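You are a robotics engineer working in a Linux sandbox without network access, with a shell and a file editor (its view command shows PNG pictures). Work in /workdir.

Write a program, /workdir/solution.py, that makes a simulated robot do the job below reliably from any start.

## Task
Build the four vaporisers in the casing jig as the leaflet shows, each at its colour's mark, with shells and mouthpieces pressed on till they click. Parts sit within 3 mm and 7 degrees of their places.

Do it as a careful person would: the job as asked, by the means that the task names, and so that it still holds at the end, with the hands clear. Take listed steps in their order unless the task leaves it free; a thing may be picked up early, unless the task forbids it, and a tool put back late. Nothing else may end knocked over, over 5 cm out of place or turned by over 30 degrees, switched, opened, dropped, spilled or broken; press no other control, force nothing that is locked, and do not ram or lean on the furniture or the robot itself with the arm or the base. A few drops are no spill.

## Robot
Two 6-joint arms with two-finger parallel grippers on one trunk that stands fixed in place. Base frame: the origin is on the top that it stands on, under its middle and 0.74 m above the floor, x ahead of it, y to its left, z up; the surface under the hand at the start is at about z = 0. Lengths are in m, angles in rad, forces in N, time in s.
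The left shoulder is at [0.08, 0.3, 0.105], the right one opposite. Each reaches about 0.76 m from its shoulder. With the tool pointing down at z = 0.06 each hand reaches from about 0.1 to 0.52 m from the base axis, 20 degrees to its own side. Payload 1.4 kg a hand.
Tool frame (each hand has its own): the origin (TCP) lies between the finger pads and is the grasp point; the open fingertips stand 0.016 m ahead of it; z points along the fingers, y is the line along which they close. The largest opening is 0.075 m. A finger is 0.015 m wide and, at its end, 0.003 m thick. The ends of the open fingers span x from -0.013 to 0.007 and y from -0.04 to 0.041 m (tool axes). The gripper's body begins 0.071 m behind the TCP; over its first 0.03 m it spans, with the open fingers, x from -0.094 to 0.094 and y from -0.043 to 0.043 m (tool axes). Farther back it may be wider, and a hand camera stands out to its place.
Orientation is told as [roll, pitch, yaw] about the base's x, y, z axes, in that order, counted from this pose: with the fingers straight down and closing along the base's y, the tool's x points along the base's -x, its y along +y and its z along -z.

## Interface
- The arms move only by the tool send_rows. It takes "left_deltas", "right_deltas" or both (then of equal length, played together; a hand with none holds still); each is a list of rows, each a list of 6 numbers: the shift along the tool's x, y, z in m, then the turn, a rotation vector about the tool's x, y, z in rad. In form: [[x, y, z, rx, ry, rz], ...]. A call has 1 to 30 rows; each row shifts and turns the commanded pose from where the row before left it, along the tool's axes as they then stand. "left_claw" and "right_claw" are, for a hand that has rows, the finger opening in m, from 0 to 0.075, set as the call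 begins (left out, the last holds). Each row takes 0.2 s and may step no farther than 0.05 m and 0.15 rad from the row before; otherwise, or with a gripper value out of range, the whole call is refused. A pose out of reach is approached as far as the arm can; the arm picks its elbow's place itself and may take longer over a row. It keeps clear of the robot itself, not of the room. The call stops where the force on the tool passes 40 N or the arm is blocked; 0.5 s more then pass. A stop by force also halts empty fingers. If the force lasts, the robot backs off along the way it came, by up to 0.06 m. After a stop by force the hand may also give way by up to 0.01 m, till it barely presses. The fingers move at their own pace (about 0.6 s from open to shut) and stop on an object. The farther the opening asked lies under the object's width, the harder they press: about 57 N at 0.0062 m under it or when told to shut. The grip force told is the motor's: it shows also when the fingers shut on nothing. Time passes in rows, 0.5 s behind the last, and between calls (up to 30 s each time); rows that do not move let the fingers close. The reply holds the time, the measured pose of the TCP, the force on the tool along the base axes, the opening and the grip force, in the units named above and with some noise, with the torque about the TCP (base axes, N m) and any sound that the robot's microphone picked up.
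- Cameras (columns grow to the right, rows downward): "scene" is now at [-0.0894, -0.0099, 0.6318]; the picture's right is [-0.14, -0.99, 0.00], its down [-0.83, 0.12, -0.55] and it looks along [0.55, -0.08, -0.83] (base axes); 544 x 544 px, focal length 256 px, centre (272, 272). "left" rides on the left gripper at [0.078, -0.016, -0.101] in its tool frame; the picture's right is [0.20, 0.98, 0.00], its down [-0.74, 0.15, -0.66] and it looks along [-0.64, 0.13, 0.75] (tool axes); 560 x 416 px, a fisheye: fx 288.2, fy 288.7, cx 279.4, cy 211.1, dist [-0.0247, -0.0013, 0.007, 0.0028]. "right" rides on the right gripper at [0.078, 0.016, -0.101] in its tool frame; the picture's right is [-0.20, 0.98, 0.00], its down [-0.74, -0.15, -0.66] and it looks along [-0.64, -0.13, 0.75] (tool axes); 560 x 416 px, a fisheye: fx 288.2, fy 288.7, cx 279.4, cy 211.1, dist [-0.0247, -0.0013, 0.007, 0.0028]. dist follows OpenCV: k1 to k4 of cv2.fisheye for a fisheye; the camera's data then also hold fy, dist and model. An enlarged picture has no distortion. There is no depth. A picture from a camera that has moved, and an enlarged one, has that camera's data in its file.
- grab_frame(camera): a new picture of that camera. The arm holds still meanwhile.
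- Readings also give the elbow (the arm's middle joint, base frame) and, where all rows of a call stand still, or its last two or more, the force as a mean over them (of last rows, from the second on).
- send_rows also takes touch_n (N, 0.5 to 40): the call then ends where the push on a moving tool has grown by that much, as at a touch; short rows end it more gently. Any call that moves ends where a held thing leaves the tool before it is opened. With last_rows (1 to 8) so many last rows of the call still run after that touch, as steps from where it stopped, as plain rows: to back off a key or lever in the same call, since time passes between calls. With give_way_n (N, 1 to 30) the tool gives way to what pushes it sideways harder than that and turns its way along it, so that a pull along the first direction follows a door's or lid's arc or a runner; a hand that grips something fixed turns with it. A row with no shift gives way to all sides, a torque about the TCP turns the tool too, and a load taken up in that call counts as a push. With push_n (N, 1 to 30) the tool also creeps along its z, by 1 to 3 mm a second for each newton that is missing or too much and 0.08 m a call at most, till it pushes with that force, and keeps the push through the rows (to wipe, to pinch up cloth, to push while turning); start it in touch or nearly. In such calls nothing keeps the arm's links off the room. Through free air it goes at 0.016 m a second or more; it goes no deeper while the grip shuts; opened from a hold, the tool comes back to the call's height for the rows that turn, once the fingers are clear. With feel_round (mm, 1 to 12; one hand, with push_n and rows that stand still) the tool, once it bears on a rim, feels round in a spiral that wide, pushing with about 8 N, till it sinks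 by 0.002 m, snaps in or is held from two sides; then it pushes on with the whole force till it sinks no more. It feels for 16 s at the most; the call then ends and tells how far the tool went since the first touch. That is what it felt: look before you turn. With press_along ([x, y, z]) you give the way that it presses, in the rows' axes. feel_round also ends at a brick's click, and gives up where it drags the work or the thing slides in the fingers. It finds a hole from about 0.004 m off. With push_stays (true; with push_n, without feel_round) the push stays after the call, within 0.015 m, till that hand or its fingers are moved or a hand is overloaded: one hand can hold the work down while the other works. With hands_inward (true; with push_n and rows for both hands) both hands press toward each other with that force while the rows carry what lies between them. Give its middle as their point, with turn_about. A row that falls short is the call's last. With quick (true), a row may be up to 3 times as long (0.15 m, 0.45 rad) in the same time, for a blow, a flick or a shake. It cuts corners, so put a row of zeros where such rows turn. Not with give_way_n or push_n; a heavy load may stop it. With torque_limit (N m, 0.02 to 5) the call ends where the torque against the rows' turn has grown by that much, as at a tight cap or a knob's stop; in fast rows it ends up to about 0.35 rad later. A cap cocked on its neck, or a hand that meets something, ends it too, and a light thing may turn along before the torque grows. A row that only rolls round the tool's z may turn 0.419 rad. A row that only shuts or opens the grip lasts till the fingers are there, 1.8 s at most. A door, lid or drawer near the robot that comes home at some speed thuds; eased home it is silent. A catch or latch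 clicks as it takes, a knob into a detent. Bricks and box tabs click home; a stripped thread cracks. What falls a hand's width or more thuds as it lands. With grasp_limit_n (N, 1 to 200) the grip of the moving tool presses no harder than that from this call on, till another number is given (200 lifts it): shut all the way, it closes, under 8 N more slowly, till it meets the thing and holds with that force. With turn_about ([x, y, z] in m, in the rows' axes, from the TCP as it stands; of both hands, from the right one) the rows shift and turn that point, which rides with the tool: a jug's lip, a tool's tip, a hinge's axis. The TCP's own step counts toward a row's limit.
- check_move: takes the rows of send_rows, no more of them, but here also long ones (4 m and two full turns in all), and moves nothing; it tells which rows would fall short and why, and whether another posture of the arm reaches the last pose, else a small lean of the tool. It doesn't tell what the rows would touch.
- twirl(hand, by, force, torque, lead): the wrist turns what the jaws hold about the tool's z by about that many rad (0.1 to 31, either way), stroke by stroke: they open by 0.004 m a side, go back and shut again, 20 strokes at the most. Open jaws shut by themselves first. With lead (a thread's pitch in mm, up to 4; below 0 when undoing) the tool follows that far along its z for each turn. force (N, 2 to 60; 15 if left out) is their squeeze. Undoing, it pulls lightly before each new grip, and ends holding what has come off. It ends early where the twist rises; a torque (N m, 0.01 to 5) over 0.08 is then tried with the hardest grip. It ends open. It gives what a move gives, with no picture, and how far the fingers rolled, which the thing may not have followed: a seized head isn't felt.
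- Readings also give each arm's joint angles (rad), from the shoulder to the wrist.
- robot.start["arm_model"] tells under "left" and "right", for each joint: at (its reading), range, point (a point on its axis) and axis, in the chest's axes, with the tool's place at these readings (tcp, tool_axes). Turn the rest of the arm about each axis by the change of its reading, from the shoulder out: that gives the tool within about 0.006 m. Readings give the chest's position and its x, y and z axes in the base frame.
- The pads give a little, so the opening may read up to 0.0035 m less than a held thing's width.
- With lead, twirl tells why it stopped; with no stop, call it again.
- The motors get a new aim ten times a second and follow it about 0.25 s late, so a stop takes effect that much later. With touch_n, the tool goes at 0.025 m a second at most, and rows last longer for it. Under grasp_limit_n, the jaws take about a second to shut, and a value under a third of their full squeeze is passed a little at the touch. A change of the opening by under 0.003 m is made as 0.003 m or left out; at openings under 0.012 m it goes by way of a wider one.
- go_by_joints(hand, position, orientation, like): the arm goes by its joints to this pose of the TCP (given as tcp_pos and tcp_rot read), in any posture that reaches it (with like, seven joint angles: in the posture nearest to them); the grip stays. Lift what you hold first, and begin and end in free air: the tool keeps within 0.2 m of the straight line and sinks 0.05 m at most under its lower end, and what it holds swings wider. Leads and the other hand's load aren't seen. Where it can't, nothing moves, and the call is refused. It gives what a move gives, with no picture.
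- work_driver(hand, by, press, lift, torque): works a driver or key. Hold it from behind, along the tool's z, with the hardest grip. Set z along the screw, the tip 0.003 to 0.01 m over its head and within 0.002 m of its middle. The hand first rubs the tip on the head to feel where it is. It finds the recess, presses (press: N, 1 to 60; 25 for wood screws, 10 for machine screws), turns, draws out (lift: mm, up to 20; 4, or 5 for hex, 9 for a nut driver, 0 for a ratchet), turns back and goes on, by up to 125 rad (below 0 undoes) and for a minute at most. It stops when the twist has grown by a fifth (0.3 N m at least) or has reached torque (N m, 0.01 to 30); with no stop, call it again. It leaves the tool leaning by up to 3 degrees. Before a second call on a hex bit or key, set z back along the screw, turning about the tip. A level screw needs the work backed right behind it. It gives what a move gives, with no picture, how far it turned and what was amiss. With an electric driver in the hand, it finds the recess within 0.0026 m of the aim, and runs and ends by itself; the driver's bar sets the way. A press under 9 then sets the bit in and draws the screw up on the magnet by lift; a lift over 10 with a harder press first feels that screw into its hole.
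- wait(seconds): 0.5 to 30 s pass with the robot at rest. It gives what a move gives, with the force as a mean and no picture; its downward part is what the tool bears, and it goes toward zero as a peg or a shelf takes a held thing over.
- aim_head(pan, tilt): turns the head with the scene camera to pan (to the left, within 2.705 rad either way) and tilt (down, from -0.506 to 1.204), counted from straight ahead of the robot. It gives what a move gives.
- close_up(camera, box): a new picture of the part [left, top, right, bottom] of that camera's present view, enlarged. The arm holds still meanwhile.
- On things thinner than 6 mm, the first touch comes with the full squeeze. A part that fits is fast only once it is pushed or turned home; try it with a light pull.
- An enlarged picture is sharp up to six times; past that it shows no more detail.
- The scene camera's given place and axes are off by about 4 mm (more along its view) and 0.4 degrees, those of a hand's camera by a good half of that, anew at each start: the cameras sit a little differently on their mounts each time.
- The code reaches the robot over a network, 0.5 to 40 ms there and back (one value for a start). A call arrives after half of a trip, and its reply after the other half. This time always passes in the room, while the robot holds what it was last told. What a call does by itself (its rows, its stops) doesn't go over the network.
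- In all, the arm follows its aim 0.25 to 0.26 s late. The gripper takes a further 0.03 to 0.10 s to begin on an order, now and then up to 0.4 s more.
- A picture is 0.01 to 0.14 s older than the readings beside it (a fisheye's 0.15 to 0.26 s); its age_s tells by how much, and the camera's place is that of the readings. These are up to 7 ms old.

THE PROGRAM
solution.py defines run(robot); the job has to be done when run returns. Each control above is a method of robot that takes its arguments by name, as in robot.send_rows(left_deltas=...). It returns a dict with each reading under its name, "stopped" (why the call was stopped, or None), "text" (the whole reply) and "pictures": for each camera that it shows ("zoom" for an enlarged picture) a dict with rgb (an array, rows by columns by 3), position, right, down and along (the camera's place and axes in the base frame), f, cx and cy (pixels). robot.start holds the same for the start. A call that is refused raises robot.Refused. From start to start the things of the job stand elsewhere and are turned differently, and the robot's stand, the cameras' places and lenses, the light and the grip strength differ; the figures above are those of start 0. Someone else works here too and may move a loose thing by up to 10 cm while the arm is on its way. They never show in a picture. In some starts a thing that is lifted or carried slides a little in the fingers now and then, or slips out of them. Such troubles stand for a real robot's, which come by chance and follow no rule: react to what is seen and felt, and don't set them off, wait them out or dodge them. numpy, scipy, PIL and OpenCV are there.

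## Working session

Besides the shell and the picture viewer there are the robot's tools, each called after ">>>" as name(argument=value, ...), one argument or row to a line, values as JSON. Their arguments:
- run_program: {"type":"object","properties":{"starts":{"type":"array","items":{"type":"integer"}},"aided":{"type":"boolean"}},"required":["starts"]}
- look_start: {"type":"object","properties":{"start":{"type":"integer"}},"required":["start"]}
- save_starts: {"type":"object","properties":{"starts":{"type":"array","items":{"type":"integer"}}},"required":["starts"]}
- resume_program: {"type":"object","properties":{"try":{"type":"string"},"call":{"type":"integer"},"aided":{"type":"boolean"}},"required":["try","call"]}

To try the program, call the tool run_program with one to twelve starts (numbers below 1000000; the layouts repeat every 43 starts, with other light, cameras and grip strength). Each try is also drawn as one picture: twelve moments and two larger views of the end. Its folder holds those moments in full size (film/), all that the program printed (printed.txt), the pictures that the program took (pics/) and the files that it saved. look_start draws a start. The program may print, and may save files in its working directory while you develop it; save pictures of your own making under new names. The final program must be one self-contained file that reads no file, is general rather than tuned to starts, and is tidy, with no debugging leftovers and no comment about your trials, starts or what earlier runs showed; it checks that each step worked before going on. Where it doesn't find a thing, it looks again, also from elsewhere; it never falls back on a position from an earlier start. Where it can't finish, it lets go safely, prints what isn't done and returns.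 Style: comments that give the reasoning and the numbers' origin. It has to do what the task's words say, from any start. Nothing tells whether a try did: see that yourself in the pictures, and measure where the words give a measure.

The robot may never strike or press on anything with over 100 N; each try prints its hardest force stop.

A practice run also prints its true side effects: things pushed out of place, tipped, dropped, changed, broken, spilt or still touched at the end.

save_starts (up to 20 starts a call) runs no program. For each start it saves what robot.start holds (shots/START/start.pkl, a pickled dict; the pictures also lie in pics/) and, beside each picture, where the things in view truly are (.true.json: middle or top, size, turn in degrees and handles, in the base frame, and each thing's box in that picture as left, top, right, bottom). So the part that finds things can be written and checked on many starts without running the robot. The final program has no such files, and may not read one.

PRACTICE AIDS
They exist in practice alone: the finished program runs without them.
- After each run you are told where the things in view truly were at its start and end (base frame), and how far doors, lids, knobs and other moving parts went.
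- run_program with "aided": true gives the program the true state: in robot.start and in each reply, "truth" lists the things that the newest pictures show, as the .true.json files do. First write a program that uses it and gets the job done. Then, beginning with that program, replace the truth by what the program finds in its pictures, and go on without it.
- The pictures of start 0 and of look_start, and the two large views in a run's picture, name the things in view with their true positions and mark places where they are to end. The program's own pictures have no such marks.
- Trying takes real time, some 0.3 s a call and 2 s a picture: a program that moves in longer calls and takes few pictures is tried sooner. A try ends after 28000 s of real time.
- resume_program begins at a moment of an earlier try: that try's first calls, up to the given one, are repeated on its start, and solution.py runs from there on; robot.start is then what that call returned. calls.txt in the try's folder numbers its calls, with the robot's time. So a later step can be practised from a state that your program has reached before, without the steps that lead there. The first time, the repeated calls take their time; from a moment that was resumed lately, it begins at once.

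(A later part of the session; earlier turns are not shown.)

```bash
cd /workdir && cat src/a_geom.py src/b_shape.py src/c_parts.py
```

```text
import functools
import itertools

import cv2
import numpy as np
from scipy.spatial import ConvexHull
from scipy.spatial.transform import Rotation
import devlog as dev  # DEV

# ---------------------------------------------------------------------------
# Geometry. Poses are 4x4 matrices; lengths in m, angles in rad.
# ---------------------------------------------------------------------------
MM = 0.001
DEG = np.pi / 180
UP = np.array([0.0, 0.0, 1.0])
DOWN = np.diag([-1.0, 1.0, -1.0])  # the tool's axes at roll = pitch = yaw = 0


def norm(v):
    return float(np.sqrt(np.dot(v, v)))


def unit(v):
    return v / (np.linalg.norm(v, axis=-1, keepdims=True) + 1e-12)


def wrap(angle, period=2 * np.pi):
    return (angle + period / 2) % period - period / 2


def skew(v):
    return np.array([[0, -v[2], v[1]], [v[2], 0, -v[0]], [-v[1], v[0], 0]])


def rot(v):
    """Rotation matrix of a rotation vector."""
    return cv2.Rodrigues(np.array(v, float))[0]


def rotvec(R):
    return Rotation.from_matrix(R).as_rotvec()


def rx(a):
    c, s = np.cos(a), np.sin(a)
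    return np.array([[1, 0, 0], [0, c, -s], [0, s, c]])


def ry(a):
    c, s = np.cos(a), np.sin(a)
    return np.array([[c, 0, s], [0, 1, 0], [-s, 0, c]])


def rz(a):
    c, s = np.cos(a), np.sin(a)
    return np.array([[c, -s, 0], [s, c, 0], [0, 0, 1]])


def pose(R=None, p=(0, 0, 0)):
    T = np.eye(4)
    if R is not None:
        T[:3, :3] = R
    T[:3, 3] = p
    return T


def shift(x=0.0, y=0.0, z=0.0):
    return pose(None, (x, y, z))


def inv(T):
    return pose(T[:3, :3].T, -T[:3, :3].T @ T[:3, 3])


def apply(T, P):
    return np.asarray(P) @ T[:3, :3].T + T[:3, 3]


def nudge(T, d):
    """T shifted by d[:3] and turned about its own origin by d[3:], both in the outer axes."""
    return pose(rot(d[3:]) @ T[:3, :3], T[:3, 3] + d[:3])


def gap(A, B):
    """The nudge that takes pose A to pose B."""
    return np.r_[B[:3, 3] - A[:3, 3], rotvec(B[:3, :3] @ A[:3, :3].T)]


def turn6(R):
    """R as it acts on a nudge."""
    return np.kron(np.eye(2), R)


def spread(shifts, turns, R=None):
    """Covariance of a nudge from its deviations in mm and degrees, along the axes R."""
    S = np.diag(np.r_[np.ones(3) * shifts * MM, np.ones(3) * turns * DEG] ** 2)
    return S if R is None else turn6(R) @ S @ turn6(R).T


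def ramp(x, lo, hi):
    return np.clip((x - lo) / (hi - lo), 0, 1)
from a_geom import *  # DEV


# ---------------------------------------------------------------------------
# Shapes: every thing is a union of painted convex pieces.
# ---------------------------------------------------------------------------
BENCH, RED, YELLOW, BLUE, PURPLE, WHITE, BLACK, MIXED, LIGHT = range(9)
COLOURS = {RED: "red", YELLOW: "yellow", BLUE: "blue", PURPLE: "purple"}


def ring(z, length, width, radius=0.0, x=0.0, y=0.0):
    """Corner points (m) of a rounded rectangle given in mm."""
    arc = np.linspace(0, np.pi / 2, 7 if radius > 4.5 else 4 if radius > 0 else 1)
    points = []
    for k, (sx, sy) in enumerate(((1, 1), (-1, 1), (-1, -1), (1, -1))):
        for a in arc + k * np.pi / 2:
            points.append((x + sx * (length / 2 - radius) + radius * np.cos(a),
                           y + sy * (width / 2 - radius) + radius * np.sin(a), z))
    return np.array(points) * MM


def along_edges(A, B, spacing):
    """Evenly spaced points on the segments A-B, with the index of each one's segment."""
    counts = np.maximum(1, np.round(np.linalg.norm(B - A, axis=1) / spacing)).astype(int)
    index = np.repeat(np.arange(len(A)), counts)
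    part = np.concatenate([(np.arange(n) + 0.5) / n for n in counts])[:, None]
    return A[index] + part * (B - A)[index], index


class Piece:
    """The convex hull of some points. A rough piece fills space, but its edges are not sought."""

    def __init__(self, paint, *points, dark=False, rough=False):
        self.paint, self.dark, self.rough = paint, dark, rough
        hull = ConvexHull(np.vstack(points))
        self.corners = hull.points[hull.vertices]
        self.middle, self.span = self.corners.mean(0), (self.corners[:, 2].min(), self.corners[:, 2].max())
        self.planes = np.unique(hull.equations.round(6), axis=0)
        normals = hull.equations[:, :3]
        edges = [(*np.delete(hull.simplices[i], k), i, j)
                 for i, row in enumerate(hull.neighbors) for k, j in enumerate(row)
                 if i < j and normals[i] @ normals[j] < 0.9995]
        a, b, i, j = np.array(edges).T
        self.edges = hull.points[a], hull.points[b], normals[i], normals[j]


class Shape:
    """Pieces, and points on their edges that a picture can be searched for."""

    def __init__(self, pieces, spacing=2 * MM):
        self.pieces = pieces
        self.corners = np.vstack([p.corners for p in pieces])
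        self.low, self.high = self.corners.min(0), self.corners.max(0)
        self.centre = (self.low + self.high) / 2
        self.radius = np.linalg.norm(self.corners - self.centre, axis=1).max()
        A, B, n1, n2 = (np.vstack(column) for column in zip(*(p.edges for p in pieces)))
        self.points, i = along_edges(A, B, spacing)
        self.tangents, self.n1, self.n2 = unit(B - A)[i], n1[i], n2[i]
        self.crease = np.abs((self.n1 * self.n2).sum(1) - 0.9) > 0.0999
        self.exact = np.repeat([not p.rough for p in pieces], [len(p.edges[0]) for p in pieces])[i]
        self.planes = np.vstack([p.planes for p in pieces])
        self.first = np.cumsum([0] + [len(p.planes) for p in pieces[:-1]])
        self.paints = np.array([p.paint for p in pieces])

    def hit(self, T, rays):
        """Depth and piece where rays from the origin first meet the shape at pose T."""
        eye = inv(T)[:3, 3]
        slope = (rays @ T[:3, :3] @ self.planes[:, :3].T).astype(np.float32)
        height = (self.planes[:, :3] @ eye + self.planes[:, 3]).astype(np.float32)
        t = -height / np.where(np.abs(slope) < 1e-9, np.float32(1e-9), slope)
        enter = np.maximum.reduceat(np.where(slope < 0, t, -np.inf), self.first, axis=1)
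        leave = np.minimum.reduceat(np.where(slope >= 0, t, np.inf), self.first, axis=1)
        enter[(enter > leave) | (enter < 0)] = np.inf
        nearest = enter.argmin(1)
        return enter[np.arange(len(rays)), nearest], nearest

    def distance(self, P):
        """Signed distance of points from the shape; a little too small beside corners."""
        heights = P @ self.planes[:, :3].T + self.planes[:, 3]
        return np.maximum.reduceat(heights, self.first, axis=1).min(1)


def block(paint, z0, z1, *outline, rough=False, **place):
    return Piece(paint, ring(z0, *outline, **place), ring(z1, *outline, **place), rough=rough)


def filler(z0, z1, *outline, **place):
    return block(MIXED, z0, z1, *outline, rough=True, **place)


def hollow(paint, z, *outline, facing=1, deep=0.0):
    """The mouth of a hollow in a face at height z: a dark film, with its edge `deep` down a chamfer."""
    piece = Piece(paint, ring(z - 0.03, *outline), ring(z + 0.03, *outline), dark=True)
    edge = ring(z - facing * deep, *outline)
    normal = np.tile(facing * UP, (len(edge), 1))
    piece.edges = edge, np.roll(edge, 1, 0), normal, normal
    return piece
from b_shape import *  # DEV

# ---------------------------------------------------------------------------
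# The things of the job. Sizes are in mm, measured from their outlines in enlarged pictures.
# A part's origin is the middle of its underside as built, z up, x along its length.
# ---------------------------------------------------------------------------
BODY = (38, 24, 9)  # length, width and corner radius of cap, shell and mouthpiece
SPIGOT = (33.7, 19.5, 7)  # what cap and mouthpiece push into the shell


def inset(outline, by):
    return tuple(size - k * by for size, k in zip(outline, (2, 2, 1)))


def cap_shape(paint):
    spigot = Piece(paint, ring(10, *SPIGOT), ring(16, *SPIGOT), ring(17.2, *inset(SPIGOT, 1.5)))
    return Shape([block(paint, 0, 10, *BODY), spigot, hollow(paint, 17.2, 28.4, 13.5, 1.8)])


def shell_shape(paint):
    return Shape([block(paint, 0, 61.9, *BODY), block(WHITE, 61.9, 67.1, *BODY), block(paint, 67.1, 73.2, *BODY),
                  hollow(paint, 73.2, 33.9, 19.8, 7, deep=0.8), hollow(paint, 0, 33.9, 19.8, 7, facing=-1, deep=0.8)])


def mouthpiece_shape(paint):
    root, tip = (23.6, 11.1, 5), (22.8, 10.5, 5)
    return Shape([Piece(paint, ring(0, *inset(SPIGOT, 1.1)), ring(1.1, *SPIGOT), ring(5, *SPIGOT)),
                  Piece(paint, ring(5, *BODY), ring(12.7, *BODY), ring(19.3, *root)),
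                  Piece(paint, ring(19.3, *root), ring(30.1, *tip), ring(31.5, *inset(tip, 1.4))),
                  hollow(paint, 0, 26, 13, 4, facing=-1), hollow(BLACK, 31.5, 8.1, 2.8, 1.3)])


def core_shape(_):
    """Battery towards -x, circuit board towards +x, pad and pin on top. The cell between
    battery and pad mirrors whatever is near, so it has no paint."""
    pad, battery = (31.5, 18.4, 8), (21.3, 13.1, 1.6)
    return Shape([Piece(WHITE, ring(38, *pad), ring(69.6, *pad), ring(70.5, *inset(pad, 0.9))),
                  Piece(BLUE, ring(3.4, *inset(battery, 1), x=-1.7), ring(4.4, *battery, x=-1.7),
                        ring(20.5, *battery, x=-1.7), ring(21.5, *inset(battery, 1), x=-1.7)),
                  filler(21.5, 38, 21.8, 13, 6, x=-1.1), block(BLACK, 0, 38, 1, 12.1, x=12.2),
                  block(WHITE, 70.5, 80, 2.3, 2.3, 1.1), hollow(WHITE, 70.5, 9.2, 9.2, 4.5)])


def seal_shape(_):
    boss = (15.9, 9.4, 2.9)
    return Shape([block(WHITE, 0, 2.1, 32, 18.3, 6.6),
                  Piece(WHITE, ring(2.1, *boss), ring(13.1, *boss), ring(13.6, *inset(boss, 0.5))),
                  hollow(BLACK, 13.6, 3.3, 3.3, 1.6)], spacing=1.5 * MM)


PITCH = 62  # from nest to nest
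PLATE = 6  # the jig's top
NEST = 5.9  # a nest's rim over the plate


def jig_shape():
    """x runs from the red to the purple nest, y away from the marks; z = 0 is the bench.
    The plate's sides mirror the mat, so only its top has edges."""
    pieces = [block(WHITE, PLATE - 0.1, PLATE, 263.2, 71.5, y=-6.05), filler(0, PLATE - 0.1, 263.2, 71.5, y=-6.05)]
    for k, colour in enumerate(COLOURS):
        x = (k - 1.5) * PITCH
        pieces += [block(BLACK, PLATE, PLATE + NEST, 52.1, 38.05, 4.3, x=x),
                   filler(PLATE + NEST, PLATE + NEST + 0.05, 41, 27, 10, x=x),
                   block(colour, PLATE - 0.1, PLATE + 0.05, 36, 12.9, x=x, y=-30.5)]
    return Shape(pieces, spacing=3 * MM)


JIG = jig_shape()

# Sections through a finger: z, x from, x to, inner and outer face counted from the opening.
FINGER = [(16, -7.2, 5.5, -0.1, 2.8), (-11.1, -30.9, 5.2, 0.85, 7.9), (-46, -62.3, 4.9, 3.0, 22.8),
          (-56, -94, 4.9, 3.5, 26), (-75, -94, 4.9, 3.5, 26)]


def fingers_shape(opening):
    """The gripper as its own camera sees it, in the tool's frame."""
    pieces = [filler(-100, -71, 112, 90, x=-38)]
    for side in (1, -1):
        cuts = [np.array([(x, side * (opening / MM / 2 + y), z) for x in (x0, x1) for y in (y0, y1)]) * MM
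                for z, x0, x1, y0, y1 in FINGER]
        pieces += [Piece(BLACK, *cuts[:2]), Piece(BLACK, *cuts[1:3]), Piece(MIXED, *cuts[2:], rough=True)]
    shape = Shape(pieces); shape.opening = float(opening); return shape  # DEV
    return Shape(pieces)


RACK = Shape([block(BLACK, 0, 4, 244, 40)]
             + [block(BLACK, 4, 20, 42, 28, 3, x=(k - 1.5) * PITCH) for k in range(4)], spacing=3 * MM)
LEAFLET = Shape([Piece(WHITE, ring(0, 424, 190, y=95), ring(258, 424, 4, y=152))], spacing=6 * MM)
LID_HANDLE = block(BLUE, 90, 111.3, 15.3, 55.2, 4)
LID = Shape([LID_HANDLE, filler(0, 92, 118, 200)], spacing=6 * MM)
POLE_FOOT = Shape([block(MIXED, 0, 45, 110, 110, 54)], spacing=1)
ARM_FOOT = Shape([block(MIXED, 0, 135, 72, 72, 30, x=4)], spacing=1)
UPPER_ARM = Shape([block(MIXED, 10, 300, 80, 80, 15)], spacing=1)
ARM_PLATE = Shape([block(BLACK, 0, 3, 72, 204)], spacing=1)


class Kind:
    """A kind of part.

    level: height (mm) of its underside over the plate when built; entry: the same when it
    just clears what it goes onto. rests: the ways it may be found, as (turn from upright,
    how usual). lies: those in which it may be laid down, as (turn, cost). tips_back: tilts
    (degrees) from which it falls upright. lean: the most that the tool may lean to build it in.
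    """

    def __init__(self, name, build, level, entry, rests, lies, tips_back=(), lean=60, symmetric=True):
        self.name, self.level, self.entry, self.symmetric = name, level * MM, entry * MM, symmetric
        self.coloured = build not in (core_shape, seal_shape)
        self.shapes = {paint: build(paint) for paint in (COLOURS if self.coloured else [WHITE])}
        self.centre = next(iter(self.shapes.values())).centre
        self.rests, self.lies = [(np.eye(3), 1.0)] + rests, lies
        self.tips_back, self.lean = tips_back, lean * DEG


def sides(turn, degrees, weight):
    return [(turn(sign * degrees * DEG), weight) for sign in (1, -1)]


CAP = Kind("end cap", cap_shape, 0, NEST, [(rx(np.pi), 0.5), (rx(90 * DEG), 0.4)],
           sides(rx, 90, 2), tips_back=(15, 30))
CORE = Kind("core", core_shape, 2, 17.2, sides(rx, 86, 1) + sides(rx, 69, 0.9) + sides(ry, 86, 0.8)
            + sides(ry, 67, 0.9), sides(rx, 86, 0), symmetric=False)
SHELL = Kind("shell", shell_shape, 10, 82, [(rx(90 * DEG), 1), (ry(90 * DEG), 0.5), (rx(np.pi), 0.6)],
             sides(rx, 90, 0))
SEAL = Kind("top seal", seal_shape, 72.5, 83.2, [(rx(np.pi), 0.4), (rx(110 * DEG), 0.5)],
            sides(rx, 110, 2), tips_back=(15, 30), lean=40)
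MOUTHPIECE = Kind("mouthpiece", mouthpiece_shape, 78.2, 86.5, [(rx(111 * DEG), 1), (rx(np.pi), 0.4)],
                  sides(rx, 111, 0), tips_back=(12, 24), lean=80)
STEPS = (CAP, CORE, SHELL, SEAL, MOUTHPIECE)  # the leaflet's order


class Thing:
    """Something on the bench. T is its pose, None while it has not been found."""

    def __init__(self, name, shape, T=None, kind=None, paint=None):
        self.name, self.shape, self.T, self.kind, self.paint = name, shape, T, kind, paint
        self.doubt = None  # covariance of T

    @property
    def middle(self):
        return apply(self.T, self.shape.centre)


def new_parts():
    return [Thing(f"{COLOURS[colour]} {kind.name}" if kind.coloured else kind.name,
                  kind.shapes[colour if kind.coloured else WHITE], None, kind, colour if kind.coloured else WHITE)
            for kind in STEPS for colour in COLOURS]
```

```bash
cd /workdir && cat src/d_view.py src/e_find.py
```

```text
from b_shape import *  # DEV


# ---------------------------------------------------------------------------
# Pictures, and the fit of a shape's pose to the edges in one.
# ---------------------------------------------------------------------------
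BENCH_RGB = np.array([0.66, 1.0, 0.85])  # the green mat, in the light that makes white white


def white_balance(rgb, otherwise=np.full(3, 1 / 120)):
    """Gains that bring the mat in this picture to BENCH_RGB; each camera has its own cast."""
    x = rgb.reshape(-1, 3).astype(float)
    r, g, b = x.T
    mat = (g > 1.2 * r) & (g > 1.02 * b) & (b > 1.05 * r) & (g > 40)
    return BENCH_RGB / np.median(x[mat], 0) if mat.mean() > 0.03 else otherwise


def paints_of(colour):
    """How much each balanced colour looks like each paint, from 0 to 1.

    Ratios of the channels hardly change in shade. As (log R/G, log B/G) the mat lies at
    (-0.4, -0.15), red at (1.1, -0.1), yellow at (0.2, -1.3), blue at (-0.55, 0.6), purple
    at (0.45, 0.85) and greys at 0; the ramps lie about halfway between.
    """
    logs = np.log(np.maximum(colour, 0) + np.float32(0.04))
    a, b = logs[..., 0] - logs[..., 1], logs[..., 2] - logs[..., 1]
    light = logs.max(-1)
    red = ramp(a - np.abs(b), 0.15, 0.45)
    yellow = ramp(-b - np.maximum(a, 0), 0.3, 0.6)
    blue = np.minimum(ramp(b - 0.3 * a, 0.22, 0.5), ramp(-a, 0.0, 0.2))
    purple = np.minimum(np.minimum(ramp(b, 0.18, 0.42), ramp(a, -0.1, 0.1)), ramp(b - 0.5 * a, 0, 0.2))
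    rest = np.maximum(1 - red - yellow - blue - purple, 0)
    bench = rest * ramp(-a, 0.16, 0.32) * ramp(light, -1.3, -0.95)
    grey = rest - bench
    return np.stack([bench, red, yellow, blue, purple, grey * ramp(light, -0.75, -0.4),
                     grey * ramp(-light, 0.1, 0.45), grey, light], -1)


def camera_pose(picture):
    u, _, v = np.linalg.svd(np.array([picture[k] for k in ("right", "down", "along")], float).T)
    return pose(u @ v, picture["position"])


class View:
    """A picture with its camera. `C` is the best guess of the camera's true pose."""

    def __init__(self, picture, gains, C=None):
        self.image = picture["rgb"].astype(np.float32) * gains.astype(np.float32)
        self.size = np.array(self.image.shape[1::-1])
        self.f = np.array([picture["f"], picture.get("fy", picture["f"])])
        self.centre = np.array([picture["cx"], picture["cy"]]) - 0.5  # pixels count from their corner
        self.dist = picture.get("dist")
        self.C = camera_pose(picture) if C is None else C
        self.maps = {}
        self.made_of = picture, gains  # DEV

    def project(self, P):
        """Pixels of points given in the camera's frame."""
        P = np.asarray(P)
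        if self.dist is None:
            return P[..., :2] / np.maximum(P[..., 2:], 1e-3) * self.f + self.centre
        r = np.linalg.norm(P[..., :2], axis=-1, keepdims=True) + 1e-12
        t = np.arctan2(r, P[..., 2:])
        t = t * np.polyval([*self.dist[::-1], 1], np.minimum(t, 1.2) ** 2)
        return P[..., :2] * t / r * self.f + self.centre

    def pixels(self, P):
        return self.project(apply(inv(self.C), P))

    def rays(self, uv):
        xy = (np.asarray(uv, float) - self.centre) / self.f
        if self.dist is not None:
            r = np.linalg.norm(xy, axis=-1, keepdims=True) + 1e-12
            t = r
            for _ in range(3):
                t = r / np.polyval([*self.dist[::-1], 1], np.minimum(t, 1.2) ** 2)
            xy = xy * np.tan(np.minimum(t, 1.5)) / r
        return unit(np.concatenate([xy, np.ones_like(xy[..., :1])], -1))

    def on_plane(self, uv, z):
        d = self.rays(uv) @ self.C[:3, :3].T
        return self.C[:3, 3] + d * (z - self.C[2, 3]) / d[..., 2:]

    def inside(self, uv, margin=0):
        return ((uv >= margin) & (uv <= self.size - 1 - margin)).all(-1)

    def sample(self, uv):
        return cv2.remap(self.image, uv.astype(np.float32), None, cv2.INTER_LINEAR,
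                         borderMode=cv2.BORDER_REPLICATE)

    def paint_map(self, step):
        """Paints of the picture shrunk `step` times."""
        if step not in self.maps:
            small = cv2.resize(self.image, None, fx=1 / step, fy=1 / step, interpolation=cv2.INTER_AREA)
            self.maps[step] = paints_of(small if step > 1 else cv2.GaussianBlur(small, (0, 0), 0.7))
        return self.maps[step]


class Outline:
    """The edge points of a shape at pose T (camera frame) that the picture should show.

    Two rays, just either side of each point, tell which paints meet there, and whether
    one of the `others` (shape, pose) hides it. `key` is the paint whose map should step
    down along the normal where `sign` is 1, up where it is -1. With `plain`, any change of
    colour counts too, though less, and edges that no paint tells (`sign` 0) are taken in.
    """

    def __init__(self, view, shape, T, others=(), most=260, plain=False):
        eye = inv(T)[:3, 3]
        sight = unit(eye - shape.points)
        f1, f2 = (shape.n1 * sight).sum(1), (shape.n2 * sight).sum(1)
        chosen = np.flatnonzero(shape.exact & ((f1 * f2 < 0) | ((f1 > 0) & (f2 > 0) & shape.crease)))
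        P = apply(T, shape.points[chosen])
        chosen = chosen[view.inside(view.project(P), 4) & (P[:, 2] > 0.02)]
        if len(chosen) > 2 * most:
            chosen = chosen[np.linspace(0, len(chosen) - 1, 2 * most).astype(int)]
        P = apply(T, shape.points[chosen])
        uv, depth = view.project(P), np.linalg.norm(P, axis=1)
        run = unit(view.project(P + 1e-4 * shape.tangents[chosen] @ T[:3, :3].T) - uv)
        normal = run[:, ::-1] * (1, -1)
        aside = np.maximum(1.5, 0.35 * MM * view.f[0] / depth)[:, None] * normal
        rays = view.rays(np.vstack([uv - aside, uv + aside]))
        own, piece = shape.hit(T, rays)
        paint = np.where(np.isinf(own), BENCH, shape.paints[piece])
        met, depths = own.copy(), np.tile(depth, 2)
        for other, pose_ in others:
            centre = apply(pose_, other.centre)
            near = np.flatnonzero(np.linalg.norm(np.cross(rays, centre), axis=1) < other.radius)
            if len(near):
                t, piece = other.hit(pose_, rays[near])
                closer = t < met[near]
                met[near[closer]], paint[near[closer]] = t[closer], other.paints[piece[closer]]
        in_front = (met < depths - 4 * MM).reshape(2, -1)
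        hidden = in_front.all(0) | (in_front & (met < own).reshape(2, -1)).any(0)
        mine = np.isfinite(own).reshape(2, -1)
        before, after = paint.reshape(2, -1)
        # The more telling paint is the key: a colour before the mat; black is told by lightness.
        rank = np.array([2, 3, 3, 3, 3, 1, 0, 0])
        first = rank[before] + 0.5 * mine[0] >= rank[after] + 0.5 * mine[1]
        key, sign = np.where(first, before, after), np.where(first, 1, -1)
        grey = rank[key] < 3
        key[grey & ((before == BLACK) | (after == BLACK))] = LIGHT
        sign[(before == after) | (grey & ((before == MIXED) | (after == MIXED)))] = 0
        keep = np.flatnonzero(~hidden & mine.any(0) & ((sign != 0) | plain))
        self.points, self.uv, self.normal = shape.points[chosen[keep]], uv[keep], normal[keep]
        self.key, self.sign = key[keep], sign[keep]
        self.view, self.plain = view, plain

    def __len__(self):
        return len(self.points)

    def move(self, T):
        self.uv = self.view.project(apply(T, self.points))

    def search(self, reach):
        """Offset (px) along each normal to the best edge within reach, and its strength."""
        w = 2 if reach < 5 else int(2 + reach / 5)
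        s = np.arange(-reach - w - 1, reach + w + 2)
        line = self.uv[:, None] + s[None, :, None] * self.normal[:, None]
        side = self.normal[:, None, ::-1] * (1, -1)
        colour = sum(self.view.sample(line + k * side) for k in (-1, 0, 1)) / 3
        n = np.arange(len(self))
        levels = np.dstack([paints_of(colour)[n, :, self.key], np.log(np.maximum(colour, 0) + 0.15)])
        total = np.cumsum(np.pad(levels, ((0, 0), (1, 0), (0, 0))), 1)
        at = np.arange(w + 1, len(s) - w - 1)
        steps = (total[:, at] - total[:, at - w] - total[:, at + w + 1] + total[:, at + 1]) / w
        step = np.tanh(1.2 * steps[..., 0] * (self.sign * np.where(self.key == LIGHT, 1.6, 1))[:, None])
        if self.plain:
            step = np.maximum(step, 0) + 0.5 * np.tanh(4 * np.abs(steps[..., 1:]).max(2))
        step *= self.view.inside(line[:, at], 1)
        best = (step * np.exp(-0.5 * (s[at] / (reach + 1.0)) ** 2)).argmax(1)
        strength, i = step[n, best], at[best]
        # The paint maps are not linear in a blurred edge; its true place is where the
        # colour itself changes fastest.
        window = colour[n[:, None], i[:, None] + np.arange(-3, 4)]
        change = np.diff(window, axis=1) @ unit(window[:, -1] - window[:, 0])[..., None]
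        weight = np.maximum(change[..., 0] - 0.4 * change.max(1), 0) + 1e-9
        return s[i] + weight @ np.arange(-2.5, 3) / weight.sum(1), strength

    def slide(self, reach, spread_px=None):
        """The shift of the whole outline (px) that suits the paint maps best, and how well."""
        step = int(np.clip(round(reach / 16), 1, 6))
        maps = self.view.paint_map(step)
        use = np.flatnonzero(self.sign)[::max(1, len(self) // 120)]
        k = np.arange(-(reach // step), reach // step + 1, dtype=np.int32)
        du, dv = (g.ravel() for g in np.meshgrid(k, k))
        score = 0
        for way in (-1, 1):
            u, v = np.round((self.uv[use] + 0.5) / step - 0.5 + way * 1.6 * self.normal[use]).astype(np.int32).T
            values = maps[np.clip(v[:, None] + dv, 0, maps.shape[0] - 1),
                          np.clip(u[:, None] + du, 0, maps.shape[1] - 1), self.key[use, None]]
            score = score - way * self.sign[use, None] * values
        score = np.clip(score, -1, 1).mean(0)
        best = (score - 0.05 * (du * du + dv * dv) * (step / reach) ** 2).argmax()
        return np.array([du[best], dv[best]]) * step, score[best]


class Fit:
    """Pose T of a shape in the camera's frame, from a guess with covariance `prior`.

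    `support` is the share of its outline that is found on an edge, `info` what the picture
    alone tells about the pose (inverse covariance), `count` the number of points in view.
    """

    def __init__(self, view, shape, guess, prior, others=(), slack=3 * MM, start=None, most=260, fine=True):
        self.args = view, shape, guess, prior, others, slack  # DEV
        self.T = guess.copy() if start is None else start.copy()
        self.support, self.sharpness, self.count = 0.0, 0.0, 0
        self.info, self.pull = np.zeros((6, 6)), np.zeros(6)
        middle = apply(self.T, shape.centre)
        depth = norm(middle) if shape.radius < 0.06 else max(0.6 * norm(middle), 0.1)
        scale = view.f[0] / depth
        reach = int(np.clip(slack * scale, 3, 100))
        if reach > 14:
            outline = Outline(view, shape, self.T, others, most)
            if len(outline) < 12:
                return
            duv = outline.slide(reach)[0]
            uv = outline.uv.mean(0)
            distance = np.linalg.norm(apply(self.T, outline.points), axis=1).mean()
            self.T[:3, 3] += (view.rays(uv + duv) - view.rays(uv)) * distance
            reach = int(np.clip(reach / 3, 10, 20))
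        belief = np.linalg.inv(prior)
        reaches = [reach] * 2 + [r for r in (12, 8, 5) if r < reach] + [3] * (2 + fine)
        for k, reach in enumerate(reaches):
            plain = fine and k >= 2 and reach <= max(5, MM * scale)  # else any edge nearby would do
            if k % 2 == 0 or k == len(reaches) - 1 or plain > outline.plain:
                outline = Outline(view, shape, self.T, others, most, plain)
            if len(outline) < 12:
                if plain or not fine:
                    return
                continue
            outline.move(self.T)
            offset, strength = outline.search(reach)
            target = outline.uv + offset[:, None] * outline.normal
            found = ramp(strength, 0.18, 0.45)
            for width in (0.6, 0.35, 0.25):
                P = apply(self.T, outline.points)
                uv = view.project(P)
                slope = np.stack([((view.project(P + 1e-5 * e) - uv) * outline.normal).sum(1)
                                  for e in np.eye(3)], 1) / 1e-5
                J = np.hstack([slope, np.cross(P - self.T[:3, 3], slope)])
                miss = ((target - uv) * outline.normal).sum(1)
                soft = max(reach * width, 0.2 * MM * scale)
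                weight = found / (1 + (miss / soft) ** 2) ** 2
                # Neighbouring points share their errors: count them as 40 independent ones,
                # each off by the blur (0.35 px) and the model's own error (0.1 mm).
                weight *= min(1, 40 / len(miss)) / (0.35 ** 2 + (0.1 * MM * scale) ** 2 + 0.1 * (reach - 3))
                self.info, pull = (J.T * weight) @ J, (J.T * weight) @ miss
                step = np.linalg.solve(self.info + belief, pull + belief @ gap(self.T, guess))
                self.T = nudge(self.T, step)
                self.pull = pull - self.info @ step
        self.count = len(outline)
        share = np.where(outline.sign == 0, 0.15, 1)  # a crease shows only in some lights
        self.support = float(np.average(found * (np.abs(miss) < max(1.5, 0.45 * MM * scale)), weights=share))
        self.sharpness = float(np.average(found * np.exp(-(miss / max(0.8, 0.3 * MM * scale)) ** 2), weights=share))
        self.outline, self.miss, self.found = outline, miss, found  # DEV
from c_parts import *  # DEV
from d_view import *  # DEV


def find_jig(view):
    """The jig's pose from a picture of the bench, or None."""
    cell = 3 * MM
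    x, y = np.meshgrid(np.arange(0.1, 0.5, cell), np.arange(-0.55, 0.55, cell), indexing="ij")
    uv = view.pixels(np.stack([x, y, np.full_like(x, 6 * MM)], -1))
    flat = paints_of(view.sample(uv)) * view.inside(uv)[..., None]
    best = (0, None)
    for yaw in np.arange(-120, -59, 3) * DEG:
        score = 0
        for k, colour in enumerate(COLOURS):
            for paint, across, size in ((colour, -30, (3, 9)), (BLACK, 16, (2, 12)), (BLACK, -16, (2, 12))):
                d = rz(yaw) @ [(k - 1.5) * 62 * MM, across * MM, 0] / cell
                mean = cv2.blur(flat[..., paint], size[::-1])
                moved = cv2.warpAffine(mean, np.float32([[1, 0, -d[1]], [0, 1, -d[0]]]), mean.shape[::-1])
                score = score + moved * (1 if paint == colour else 0.25)
        at = np.unravel_index(score.argmax(), score.shape)
        best = max(best, (score[at], (x[at], y[at], yaw)), key=lambda b: b[0])
    if best[0] < 2.2:
        return None
    x, y, yaw = best[1]
    return pose(rz(yaw), (x, y, 0))


def locate(view, shape, guess, prior, others=(), slack=3 * MM, **options):
    """A Fit with poses and covariance in the world's frame; its result is in `world`."""
    back = inv(view.C)
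    R = turn6(back[:3, :3])
    fit = Fit(view, shape, back @ guess, R @ prior @ R.T, [(o.shape, back @ o.T) for o in others], slack, **options)
    fit.world = view.C @ fit.T
    return fit


def draw(canvas, view, shape, T, step, corner=(0, 0), label=None):
    """Paints a shape at world pose T into a picture shrunk `step` times, far pieces first."""
    M = inv(view.C) @ T
    eye = inv(M)[:3, 3]
    for piece in sorted(shape.pieces, key=lambda p: -(abs(eye[2] - np.clip(eye[2], *p.span))
                                                      + 0.01 * norm(eye - p.middle))):
        P = apply(M, piece.corners)
        if P[:, 2].min() > 0.01:
            uv = (view.project(P) + 0.5) / step - 0.5 - corner
            hull = cv2.convexHull(np.clip(uv * 16, -1e6, 1e6).astype(np.int32))
            cv2.fillConvexPoly(canvas, hull, int(piece.paint if label is None else label), cv2.LINE_8, 4)


def resting(shape, R, xy, floor=0.0):
    """The pose with turn R that has its middle over xy and its lowest corner on the floor."""
    return pose(R, (*(xy - (R @ shape.centre)[:2]), floor - (shape.corners @ R[2]).min()))


class Search:
    """Looks for parts in a view, by what they would add to a drawing of the things known.

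    Each patch of paint that the drawing lacks is compared with every way a missing part
    can lie. The best few are fitted to the edges, and the one that explains most is kept.
    `flat` things lie under parts; `screens` may hide them; `zone` tells where parts can be.
    """

    def __init__(self, view, flat, screens, zone, distance):
        self.view, self.flat, self.screens, self.zone = view, list(flat), list(screens), zone
        self.step = max(1, round(1.3 * MM * view.f[0] / distance))
        self.paints = view.paint_map(self.step)
        self.parts = []

    def floor(self, P):
        """What a part at P most likely stands on: the jig's plate or the bench."""
        x, y, _ = apply(inv(self.flat[0].T), P)
        return PLATE * MM * (JIG.low[0] < x < JIG.high[0] and JIG.low[1] < y < JIG.high[1])

    def gains(self):
        """For each paint, what a pixel gains by being drawn in it instead of as it is."""
        view, size = self.view, self.paints.shape[:2]
        labels, front, blind = (np.zeros(size, np.uint8) for _ in range(3))
        for thing in self.flat + sorted(self.parts, key=lambda t: -norm(t.middle - view.C[:3, 3])):
            draw(labels, view, thing.shape, thing.T, self.step)
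        for things, canvas in ((self.parts, front), (self.screens, blind)):
            for thing in things:
                draw(canvas, view, thing.shape, thing.T, self.step, label=1)
        now = np.take_along_axis(self.paints, labels[..., None], 2)
        gain = self.paints[..., :LIGHT] - now
        # Where a known part is drawn, a new one may as well lie behind it.
        gain[front > 0] = np.maximum(gain[front > 0], -0.15)
        gain[blind > 0] = np.minimum(gain[blind > 0], 0) * 0.3
        return gain

    def patches(self, gain, paint):
        """Box and area of each unexplained patch of a paint."""
        mask = cv2.morphologyEx((gain[..., paint] > 0.5).astype(np.uint8), cv2.MORPH_OPEN, np.ones((3, 3)))
        _, _, stats, centres = cv2.connectedComponentsWithStats(mask)
        for (x, y, w, h, area), centre in zip(stats[1:], centres[1:]):
            P = self.view.on_plane((centre + 0.5) * self.step - 0.5, 15 * MM)
            pixel = norm(P - self.view.C[:3, 3]) * self.step / self.view.f[0]
            if 50 < area * (pixel / MM) ** 2 < 9000 and self.zone(P):
                yield (x, y, w, h), area

    def template(self, shape, T):
        """A small drawing of the shape, and where its corner lies."""
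        uv = (self.view.pixels(apply(T, shape.corners)) + 0.5) / self.step - 0.5
        corner = np.floor(uv.min(0)).astype(int) - 3
        size = np.minimum(np.ceil(uv.max(0)).astype(int) + 4 - corner, 400)
        canvas = np.zeros(size[::-1], np.uint8)
        draw(canvas, self.view, shape, T, self.step, corner)
        return canvas, corner

    @staticmethod
    def window(gain, corner, size):
        out = np.zeros((size[1], size[0], gain.shape[2]), np.float32)
        low, high = np.maximum(corner, 0), np.minimum(corner + size, gain.shape[1::-1])
        if (high > low).all():
            (a, b), (c, d) = low - corner, high - corner
            out[b:d, a:c] = gain[low[1]:high[1], low[0]:high[0]]
        return out

    def scores(self, gain, part, canvas, low, size):
        """The gain of a drawing at each place in a window, less the same paint just outside it."""
        area = self.window(gain, low, size)
        rim = cv2.dilate((canvas > 0).astype(np.uint8), np.ones((5, 5))) > (canvas > 0)
        layers = [(np.maximum(area[..., part.paint], 0), -0.6 * rim)]
        layers += [(area[..., p], canvas == p) for p in set(part.shape.paints)]
        return sum(cv2.matchTemplate(np.ascontiguousarray(a), b.astype(np.float32), cv2.TM_CCORR) for a, b in layers)

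    def guesses(self, gain, part, box, area):
        """The best place and heading for each way the part can lie on a patch."""
        view, shape = self.view, part.shape
        centre = (np.array(box[:2]) + np.array(box[2:]) / 2) * self.step
        for rest, usual in part.kind.rests:
            half = part.kind.symmetric and abs(rest[2, 2]) > 0.99
            height = resting(shape, rest, np.zeros(2))[2, 3] + (rest @ shape.centre)[2]
            floor = self.floor(view.on_plane(centre, height))
            height += floor
            xy = view.on_plane(centre, height)[:2]
            found = []
            for yaw in np.arange(0, 180 if half else 360, 15) * DEG:
                T = resting(shape, rz(yaw) @ rest, xy, floor)
                canvas, corner = self.template(shape, T)
                if (canvas == part.paint).sum() > 5 * area:
                    continue
                v, u = np.nonzero(canvas == part.paint)
                if len(u) == 0:
                    continue
                # Slide it so that its main paint covers the patch, or any piece of a larger one.
                play = np.abs(np.array(box[2:]) - (np.ptp(u), np.ptp(v))) // 2 + 4
                low = np.array(box[:2]) + np.array(box[2:]) // 2 - ((u.min() + u.max()) // 2, (v.min() + v.max()) // 2) - play
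                scores = self.scores(gain, part, canvas, low, 2 * play + canvas.shape[::-1])
                _, score, _, at = cv2.minMaxLoc(scores)
                moved = view.on_plane(centre + (low + at - corner) * self.step, height)[:2]
                found.append((score * (0.9 + 0.1 * usual), yaw, usual, resting(shape, rz(yaw) @ rest, moved, floor)))
            found.sort(key=lambda f: -f[0])
            other = [f for f in found if abs(wrap(f[1] - found[0][1], np.pi if half else 2 * np.pi)) > 50 * DEG]
            for score, _, usual, T in found[:1] + other[:1]:
                yield score, part, usual, T

    def shading(self, shape, T, canvas, corner):
        """Correlation of the picture's lightness with the rule that tops are light and hollows dark."""
        v, u = np.nonzero(canvas)
        uv = np.stack([u, v], 1) + corner
        uv = uv[((uv >= 0) & (uv < self.paints.shape[1::-1])).all(1)][::max(1, len(uv) // 400)]
        rays = self.view.rays((uv + 0.5) * self.step - 0.5)
        M = inv(self.view.C) @ T
        depth, piece = shape.hit(M, rays)
        use = np.isfinite(depth) & (shape.paints[piece] == shape.paints[0])
        if use.sum() < 20:
            return 0.0
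        P = apply(inv(M), rays[use] * depth[use, None])
        normals = np.stack([shape.distance(P + 1e-5 * e) - shape.distance(P - 1e-5 * e) for e in np.eye(3)], 1)
        model = np.where([shape.pieces[i].dark for i in piece[use]], -0.6, unit(normals) @ T[2, :3])
        light = self.paints[uv[use, 1], uv[use, 0], LIGHT]
        model, light = model - model.mean(), light - light.mean()
        return float(model @ light / np.sqrt((model @ model + 0.02 * len(P)) * (light @ light + 0.005 * len(P))))

    def judge(self, gain, part, usual, T):
        """Fits a guess to the edges. Returns how likely it is beside other readings, how well it
        suits the picture (about 3.4 for a part in plain view, under 2.5 for a false one), and its pose."""
        near = [t for t in self.flat + self.parts + self.screens
                if t in self.screens or norm(t.middle - T[:3, 3]) < t.shape.radius + 0.15]
        loose = 7 if part.kind is CORE and T[2, 2] < 0.9 else 0.7
        fit = locate(self.view, part.shape, T, spread([4, 4, loose * 0.6], [loose, loose, 10]), near, 4 * MM,
                     most=120, fine=False)
        canvas, corner = self.template(part.shape, fit.world)
        size = np.array(canvas.shape[::-1])
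        score = float(self.scores(gain, part, canvas, corner, size)[0, 0])
        if score < 0.2 * max((canvas > 0).sum(), 10) or not self.zone(apply(fit.world, part.shape.centre)):
            return -np.inf, 0.0, T
        match = np.take_along_axis(self.window(self.paints, corner, size), canvas[..., None], 2)[canvas > 0].mean()
        back = inv(self.view.C)
        lines = Outline(self.view, part.shape, fit.T, [(t.shape, back @ t.T) for t in near], 150, plain=True)
        creases = lines.search(1)[1][lines.sign == 0] if len(lines) else []
        suits = (match + fit.support + (np.mean(creases) if len(creases) > 8 else 0.4)
                 + self.shading(part.shape, fit.world, canvas, corner))
        area = score * (self.step * norm(fit.T[:3, 3]) / self.view.f[0] / MM) ** 2
        return np.log(area) + suits + 0.5 * fit.sharpness + 0.7 * usual, suits, fit.world

    def run(self, missing, known=()):
        """Gives each missing part that is seen its pose; returns those parts."""
        self.parts, missing, readings, found = list(known), list(missing), {}, []
        while missing:
            gain, options = self.gains(), []
            for paint in {part.paint for part in missing}:
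                kinds = {p.kind: p for p in missing if p.paint == paint}
                for box, area in self.patches(gain, paint):
                    key = (paint, *box, area)
                    if key not in readings:
                        guesses = sorted((g for p in kinds.values() for g in self.guesses(gain, p, box, area)),
                                         key=lambda g: -g[0])
                        readings[key] = [(*self.judge(gain, *g[1:]), g[1].kind) for g in guesses[:8]
                                         if g[0] > max(0.62 * guesses[0][0], 0.2 * area)]
                    options += [(likely, T, kinds[kind], key) for likely, suits, T, kind in readings[key]
                                if kind in kinds and suits > 2.45]
            if not options:
                break
            _, T, part, key = max(options, key=lambda option: option[0])
            part.T, readings[key] = T, []
            missing.remove(part)
            self.parts.append(part)
            found.append(part)
            # Readings of other patches that this part has just explained are void.
            for key, old in list(readings.items()):
                if any(norm(apply(r[2], r[3].centre) - part.middle) < 0.06 for r in old):
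                    del readings[key]
        return found
```

```bash
cd /workdir && cat src/f_arm.py
```

```text
from e_find import *  # DEV

# ---------------------------------------------------------------------------
# The arms. Links and ranges are those of robot.start["arm_model"]; all six joints
# stand at zero with the arm straight up, and functions take stacks of postures.
# ---------------------------------------------------------------------------
AXES = (2, 1, 1, 1, 0, 2)
LINKS = np.array([(0, 0, 0), (20, 0, 0), (0, 0, 264), (-60, 0, 245), (0, 0, 73.9), (0, 0, 0)]) * MM
FLANGE = shift(44 * MM, 0, 166.4 * MM)
KINK = np.arctan2(60, 245)  # the elbow's angle when the arm is stretched
# Each range is cut short of its stop, and the elbow's of the stretched arm.
LOWEST = np.array([-2.5, -1.45, KINK + 0.25, -1.5, -1.42, -2.0])
HIGHEST = np.array([2.5, 1.95, 2.98, 1.5, 1.42, 2.0])
PARKED = np.array([0, -0.45, 1.3, 0.9, 0, 0])  # folded high over its own foot
# Rough weights (link, place along it in m, kg): only the way they bend the joints counts.
WEIGHTS = ((1, 0.13, 1.2), (2, 0.13, 1.0), (3, 0.05, 0.45), (4, 0.0, 0.4), (5, 0.07, 0.7))
WIDE = 75 * MM


class Trouble(Exception):
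    """A step went wrong in a way that a new look at the bench may mend."""


def link_frames(foot, Q):
    """The pose of each link and, last, of the tool."""
    frames, T = [], foot
    for j, axis in enumerate(AXES):
        a, b = (axis + 1) % 3, (axis + 2) % 3
        M = np.zeros(Q.shape[:-1] + (4, 4)) + shift(*LINKS[j])
        M[..., a, a] = M[..., b, b] = np.cos(Q[..., j])
        M[..., b, a] = np.sin(Q[..., j])
        M[..., a, b] = -M[..., b, a]
        T = T @ M
        frames.append(T)
    return frames + [T @ FLANGE]


def joints_for(foot, T):
    """The joint angles that put the tool at T; NaN where it is too far."""
    T = inv(foot) @ T
    R = T[..., :3, :3]
    wrist = T[..., :3, 3] - R @ FLANGE[:3, 3]
    swing = np.arctan2(wrist[..., 1], wrist[..., 0])
    c, s = np.cos(swing)[..., None], np.sin(swing)[..., None]
    outward, across = c * R[..., 0, :] + s * R[..., 1, :], c * R[..., 1, :] - s * R[..., 0, :]
    pitch = (np.arctan2(outward[..., 2], R[..., 2, 2]) + 1) % (2 * np.pi) - 1
    x = np.hypot(wrist[..., 0], wrist[..., 1]) - LINKS[1, 0] - LINKS[4, 2] * np.sin(pitch)
    z = wrist[..., 2] - LINKS[4, 2] * np.cos(pitch)
    upper, fore = LINKS[2, 2], norm(LINKS[3])
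    cosine = (x * x + z * z - upper ** 2 - fore ** 2) / (2 * upper * fore)
    bend = np.arccos(np.where(np.abs(cosine) <= 1, cosine, np.nan))
    shoulder = np.arctan2(x, z) - np.arctan2(fore * np.sin(bend), upper + fore * np.cos(bend))
    return np.stack([swing, shoulder, bend + KINK, pitch - shoulder - bend - KINK,
                     -np.arcsin(np.clip(across[..., 2], -1, 1)), np.arctan2(across[..., 0], across[..., 1])], -1)


def gravity_torques(Q):
    """What the arm's weight puts on the four middle joints (N m)."""
    frames = link_frames(np.eye(4), Q)
    torques = np.zeros(Q.shape[:-1] + (4,))
    for link, along, mass in WEIGHTS:
        for j in range(1, min(link, 4) + 1):
            lever = frames[link][..., :3, 3] + along * frames[link][..., :3, 2] - frames[j][..., :3, 3]
            axis = frames[j][..., :3, AXES[j]]
            torques[..., j - 1] += 9.81 * mass * (lever[..., 0] * axis[..., 1] - lever[..., 1] * axis[..., 0])
    return torques


def levers(frames, P):
    """For each joint, the torque that a unit of force at point P puts on it, as a row."""
    return np.stack([np.cross(F[..., :3, axis], P - F[..., :3, 3]) for F, axis in zip(frames, AXES)], -2)


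def between(A, B, step, turn=0.1):
    """Poses on the straight way from A to B, without A."""
    d = gap(A, B)
    n = max(1, int(np.ceil(max(norm(d[:3]) / step, norm(d[3:]) / turn))))
    return [nudge(A, d * k / n) for k in range(1, n + 1)]


class Arm:
    """One arm, with what its camera has taught about where its readings are wrong.

    `errors` holds the nudge of the foot (6), the joints' offsets (6), the give of the four
    middle joints under the arm's weight (4) and the nudge of the camera on its mount (6);
    `doubt` is their covariance. Postures and poses are true ones unless called readings.
    """

    # The offsets give the 2 to 6 degrees that the hand is said to be off; most of it is in the wrist.
    DOUBT = np.diag(np.r_[np.array([6, 6, 3]) * MM, np.array([0.4, 0.4, 0.6, 1, 1, 1.2, 3, 3, 3]) * DEG,
                          np.array([0.04, 0.04, 0.2, 0.5]) * DEG, [2.5 * MM] * 3, [0.3 * DEG] * 3] ** 2)
    GIVE = np.array([0.05, 0.05, 0.35, 0.9]) * DEG  # per N m, seen as the camera's sag over many postures
    REST = spread(0.7, 0.2)  # what this model leaves unexplained

    def __init__(self, robot, hand):
        self.robot, self.hand, self.reply = robot, hand, robot.start
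        self.side = 1 if hand == "left" else -1
        self.errors, self.doubt = np.r_[np.zeros(12), self.GIVE, np.zeros(6)], self.DOUBT.copy()
        self.read_foot = shift(0.06, 0.3 * self.side, 0.105)
        picture = robot.start["pictures"][hand]
        self.gains = white_balance(picture["rgb"])
        self.lens = View(picture, self.gains)
        self.told_mount = inv(self.reading) @ self.lens.C
        self.aim = self.reading  # the commanded pose, by dead reckoning
        self.opening = WIDE
        self.held = self.in_hand = None  # the part in the fingers, and its pose in the tool's frame
        self.sounds = []

    def read(self, name):
        return self.reply[f"{self.hand}_{name}"]

    @property
    def reading(self):
        roll, pitch, yaw = self.read("tcp_rot")
        return pose(rz(yaw) @ ry(pitch) @ rx(roll) @ DOWN, self.read("tcp_pos"))

    @property
    def force(self):
        return np.array(self.reply.get(f"{self.hand}_mean force", self.read("ft_force")))

    @property
    def foot(self):
        return nudge(self.read_foot, self.errors[:6])

    @property
    def mount(self):
        return nudge(self.told_mount, self.errors[16:])

    @property
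    def posture(self):
        Q = joints_for(self.read_foot, self.reading)
        return Q + self.bend(Q, self.errors)

    @property
    def tool(self):
        return link_frames(self.foot, self.posture)[-1]

    @staticmethod
    def bend(Q, errors):
        """True joint angles less their readings."""
        bend = np.zeros(Q.shape) + errors[6:12]
        bend[..., 1:5] += errors[12:16] * gravity_torques(Q)
        return bend

    def camera(self, errors=None, Q=None):
        """The camera's pose, at the present or other joint readings."""
        errors = self.errors if errors is None else errors
        Q = joints_for(self.read_foot, self.reading) if Q is None else Q
        tool = link_frames(nudge(self.read_foot, errors[:6]), Q + self.bend(Q, errors))[-1]
        return tool @ nudge(self.told_mount, errors[16:])

    def as_read(self, Q):
        return Q - self.bend(Q - self.bend(Q, self.errors), self.errors)

    def strain(self, Q):
        """0 for a posture well inside the joints' ranges, up to 1 at their ends, inf beyond."""
        Q = Q - self.errors[6:12]
        spare = np.minimum(Q - LOWEST, HIGHEST - Q).min(-1)
        return np.where(spare > 0, ramp(-spare, -0.25, 0) ** 2, np.inf)

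    # -- Moving ---------------------------------------------------------------

    def send(self, poses, opening=None, **options):
        """Commands the poses one per row; returns why the arm stopped short, or None."""
        if opening is not None:
            self.opening = float(np.clip(opening, 0, WIDE))
            options[f"{self.hand}_claw"] = self.opening
        for first in range(0, len(poses), 30):
            start, chunk = self.aim, poses[first:first + 30]
            steps = [inv(A) @ B for A, B in zip([start, *chunk], chunk)]
            rows = [[float(x) for x in (*D[:3, 3], *rotvec(D[:3, :3]))] for D in steps]
            self.reply = self.robot.send_rows(**{f"{self.hand}_deltas": rows}, **options)
            self.aim, text = chunk[-1], self.reply["text"]
            self.sounds += [word for word in ("click", "thud") if word in text]
            dev.reply(self)  # DEV
            why = self.reply["stopped"] or ("out of reach" if "out of reach" in text else None)
            if why and "row's line" in text:
                way = gap(start, self.aim)
                share = (self.reading - start)[:3, 3] @ way[:3] / (way[:3] @ way[:3] + 1e-12)
                self.aim = nudge(start, way * min(share, 1))
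            elif why or "push_n" in options:
                self.aim = self.reading
            if why:
                return why
        return None

    def stay(self, rows=1, opening=None, **options):
        return self.send([self.aim] * rows, opening, **options)

    def follow(self, path, opening=None):
        """Goes through true postures, one per row."""
        lag = gap(self.aim, self.reading)
        if norm(lag[:3]) > 4 * MM or norm(lag[3:]) > 1.5 * DEG:  # more than friction explains
            self.aim = self.reading
        poses = [self.aim]
        for T in link_frames(self.read_foot, self.as_read(np.array(path)))[-1]:
            poses += between(poses[-1], T, 0.049, 0.148)
        why = self.send(poses[1:] + poses[-1:], opening)
        if why:
            raise Trouble(f"the {self.hand} arm stopped on its way: {why}")

    def reading_for(self, T):
        Q = joints_for(self.foot, T)
        if np.isnan(Q).any():
            raise Trouble(f"the {self.hand} arm is too short")
        return link_frames(self.read_foot, self.as_read(Q))[-1]

    def line(self, *stops, step=12 * MM, opening=None, rest=0, **options):
        """Goes straight from stop to stop. The command keeps its present lead over the reading."""
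        poses = [self.aim]
        for T in stops:
            poses += between(poses[-1], nudge(self.aim, gap(self.reading, self.reading_for(T))), step)
        return self.send(poses[1:] + poses[-1:] * rest, opening, **options)

    def settle(self, T, within=0.5 * MM, tries=3):
        """Friction leaves each move off by about 0.5 mm, at random: tries again till it is near."""
        for _ in range(tries):
            off = gap(self.tool, T)
            if norm(off[:3]) < within and norm(off[3:]) < 0.7 * DEG:
                break
            self.line(T)

    # -- Looking --------------------------------------------------------------

    def look(self, points=None, margin=0.0):
        """A picture that holds the points with a margin, enlarged if they allow it."""
        C, side = self.camera(), np.inf
        if points is not None:
            P = apply(inv(C), points)
            uv = self.lens.project(P)
            side = max(np.ptp(uv, axis=0).max() + 2 * margin * self.lens.f[0] / norm(P.mean(0)), 100)
        if side > self.lens.size.min():
            picture = self.robot.grab_frame(camera=self.hand)["pictures"][self.hand]
        else:
            low = np.clip((uv.min(0) + uv.max(0) - side) / 2, 0, self.lens.size - side)
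            box = [float(x) for x in (*low, *(low + side))]
            picture = self.robot.close_up(camera=self.hand, box=box)["pictures"]["zoom"]
        self.gains = white_balance(picture["rgb"], self.gains)
        return View(picture, self.gains, C)

    def screens(self):
        """The fingers and what they hold, as things that hide others from the camera."""
        tool = self.tool
        things = [Thing("fingers", fingers_shape(round(self.read("gripper_width"), 4)), tool)]
        return things + ([Thing("load", self.held.shape, tool @ self.in_hand)] if self.held else [])

    def slopes(self, seen):
        """How a pose in the camera's frame, seen(errors), changes with each of the errors."""
        now = seen(self.errors)
        return np.stack([gap(now, seen(self.errors + 1e-5 * e)) for e in np.eye(len(self.errors))], 1) / 1e-5

    def learn(self, slopes, prior, guess, fit):
        """A Kalman step on the errors, from a fit that began at guess +- prior."""
        lever = self.doubt @ slopes.T
        self.errors = self.errors + lever @ np.linalg.solve(prior, gap(guess, fit.T))
        self.doubt = self.doubt - lever @ np.linalg.solve(np.eye(6) + fit.info @ prior, fit.info) @ lever.T
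        self.doubt = (self.doubt + self.doubt.T) / 2
        self.doubt[:16, :16] += 5e-4 * self.DOUBT[:16, :16]  # never grow too sure of a rough model

    def learn_mount(self):
        """Finds the camera's place on the hand from the fingers' outline; True if that worked."""
        fingers = self.screens()[0]
        view = self.look(apply(fingers.T, np.vstack([p.corners for p in fingers.shape.pieces[1::3]])), 22 * MM)
        slopes = self.slopes(lambda errors: inv(nudge(self.told_mount, errors[16:])))
        guess, prior = inv(self.mount), slopes @ self.doubt @ slopes.T + spread(0.2, 0.1)
        slack = 1.5 * MM + 3 * np.sqrt(prior[0, 0])
        fit = Fit(view, fingers.shape, guess, prior, slack=slack)
        dev.fit(view, fit, "fingers")  # DEV
        if fit.support > 0.6:
            self.learn(slopes, prior, guess, fit)
        return fit.support > 0.6

    def find(self, view, shape, T, doubt, others, trust=0.65):
        """Fits a thing that is believed at T +- doubt, and learns from it if the fit is good.

        The result's `world` is where this arm has to go to meet the thing, its own errors
        included, and `doubt` the covariance of that.
        """
        Q = joints_for(self.read_foot, self.reading)
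        slopes = self.slopes(lambda errors: inv(self.camera(errors, Q)) @ T)
        back = inv(self.camera())
        R = turn6(back[:3, :3])
        guess, prior = back @ T, slopes @ self.doubt @ slopes.T + self.REST + R @ doubt @ R.T
        slack = 1.5 * MM + 2.5 * np.sqrt(prior[0, 0] + prior[1, 1])
        others = [(o.shape, back @ o.T) for o in list(others) + self.screens()]
        fit = Fit(view, shape, guess, prior, others, slack)
        off = gap(guess, fit.T)
        fit.surprise = float(np.sqrt(off @ np.linalg.solve(prior, off)))
        if fit.support > trust and fit.count > 40 and fit.surprise < 5:
            self.learn(slopes, prior, guess, fit)
        view.C = self.camera()
        fit.world = view.C @ fit.T
        fit.doubt = R.T @ np.linalg.inv(fit.info + np.linalg.inv(prior)) @ R
        return fit
```

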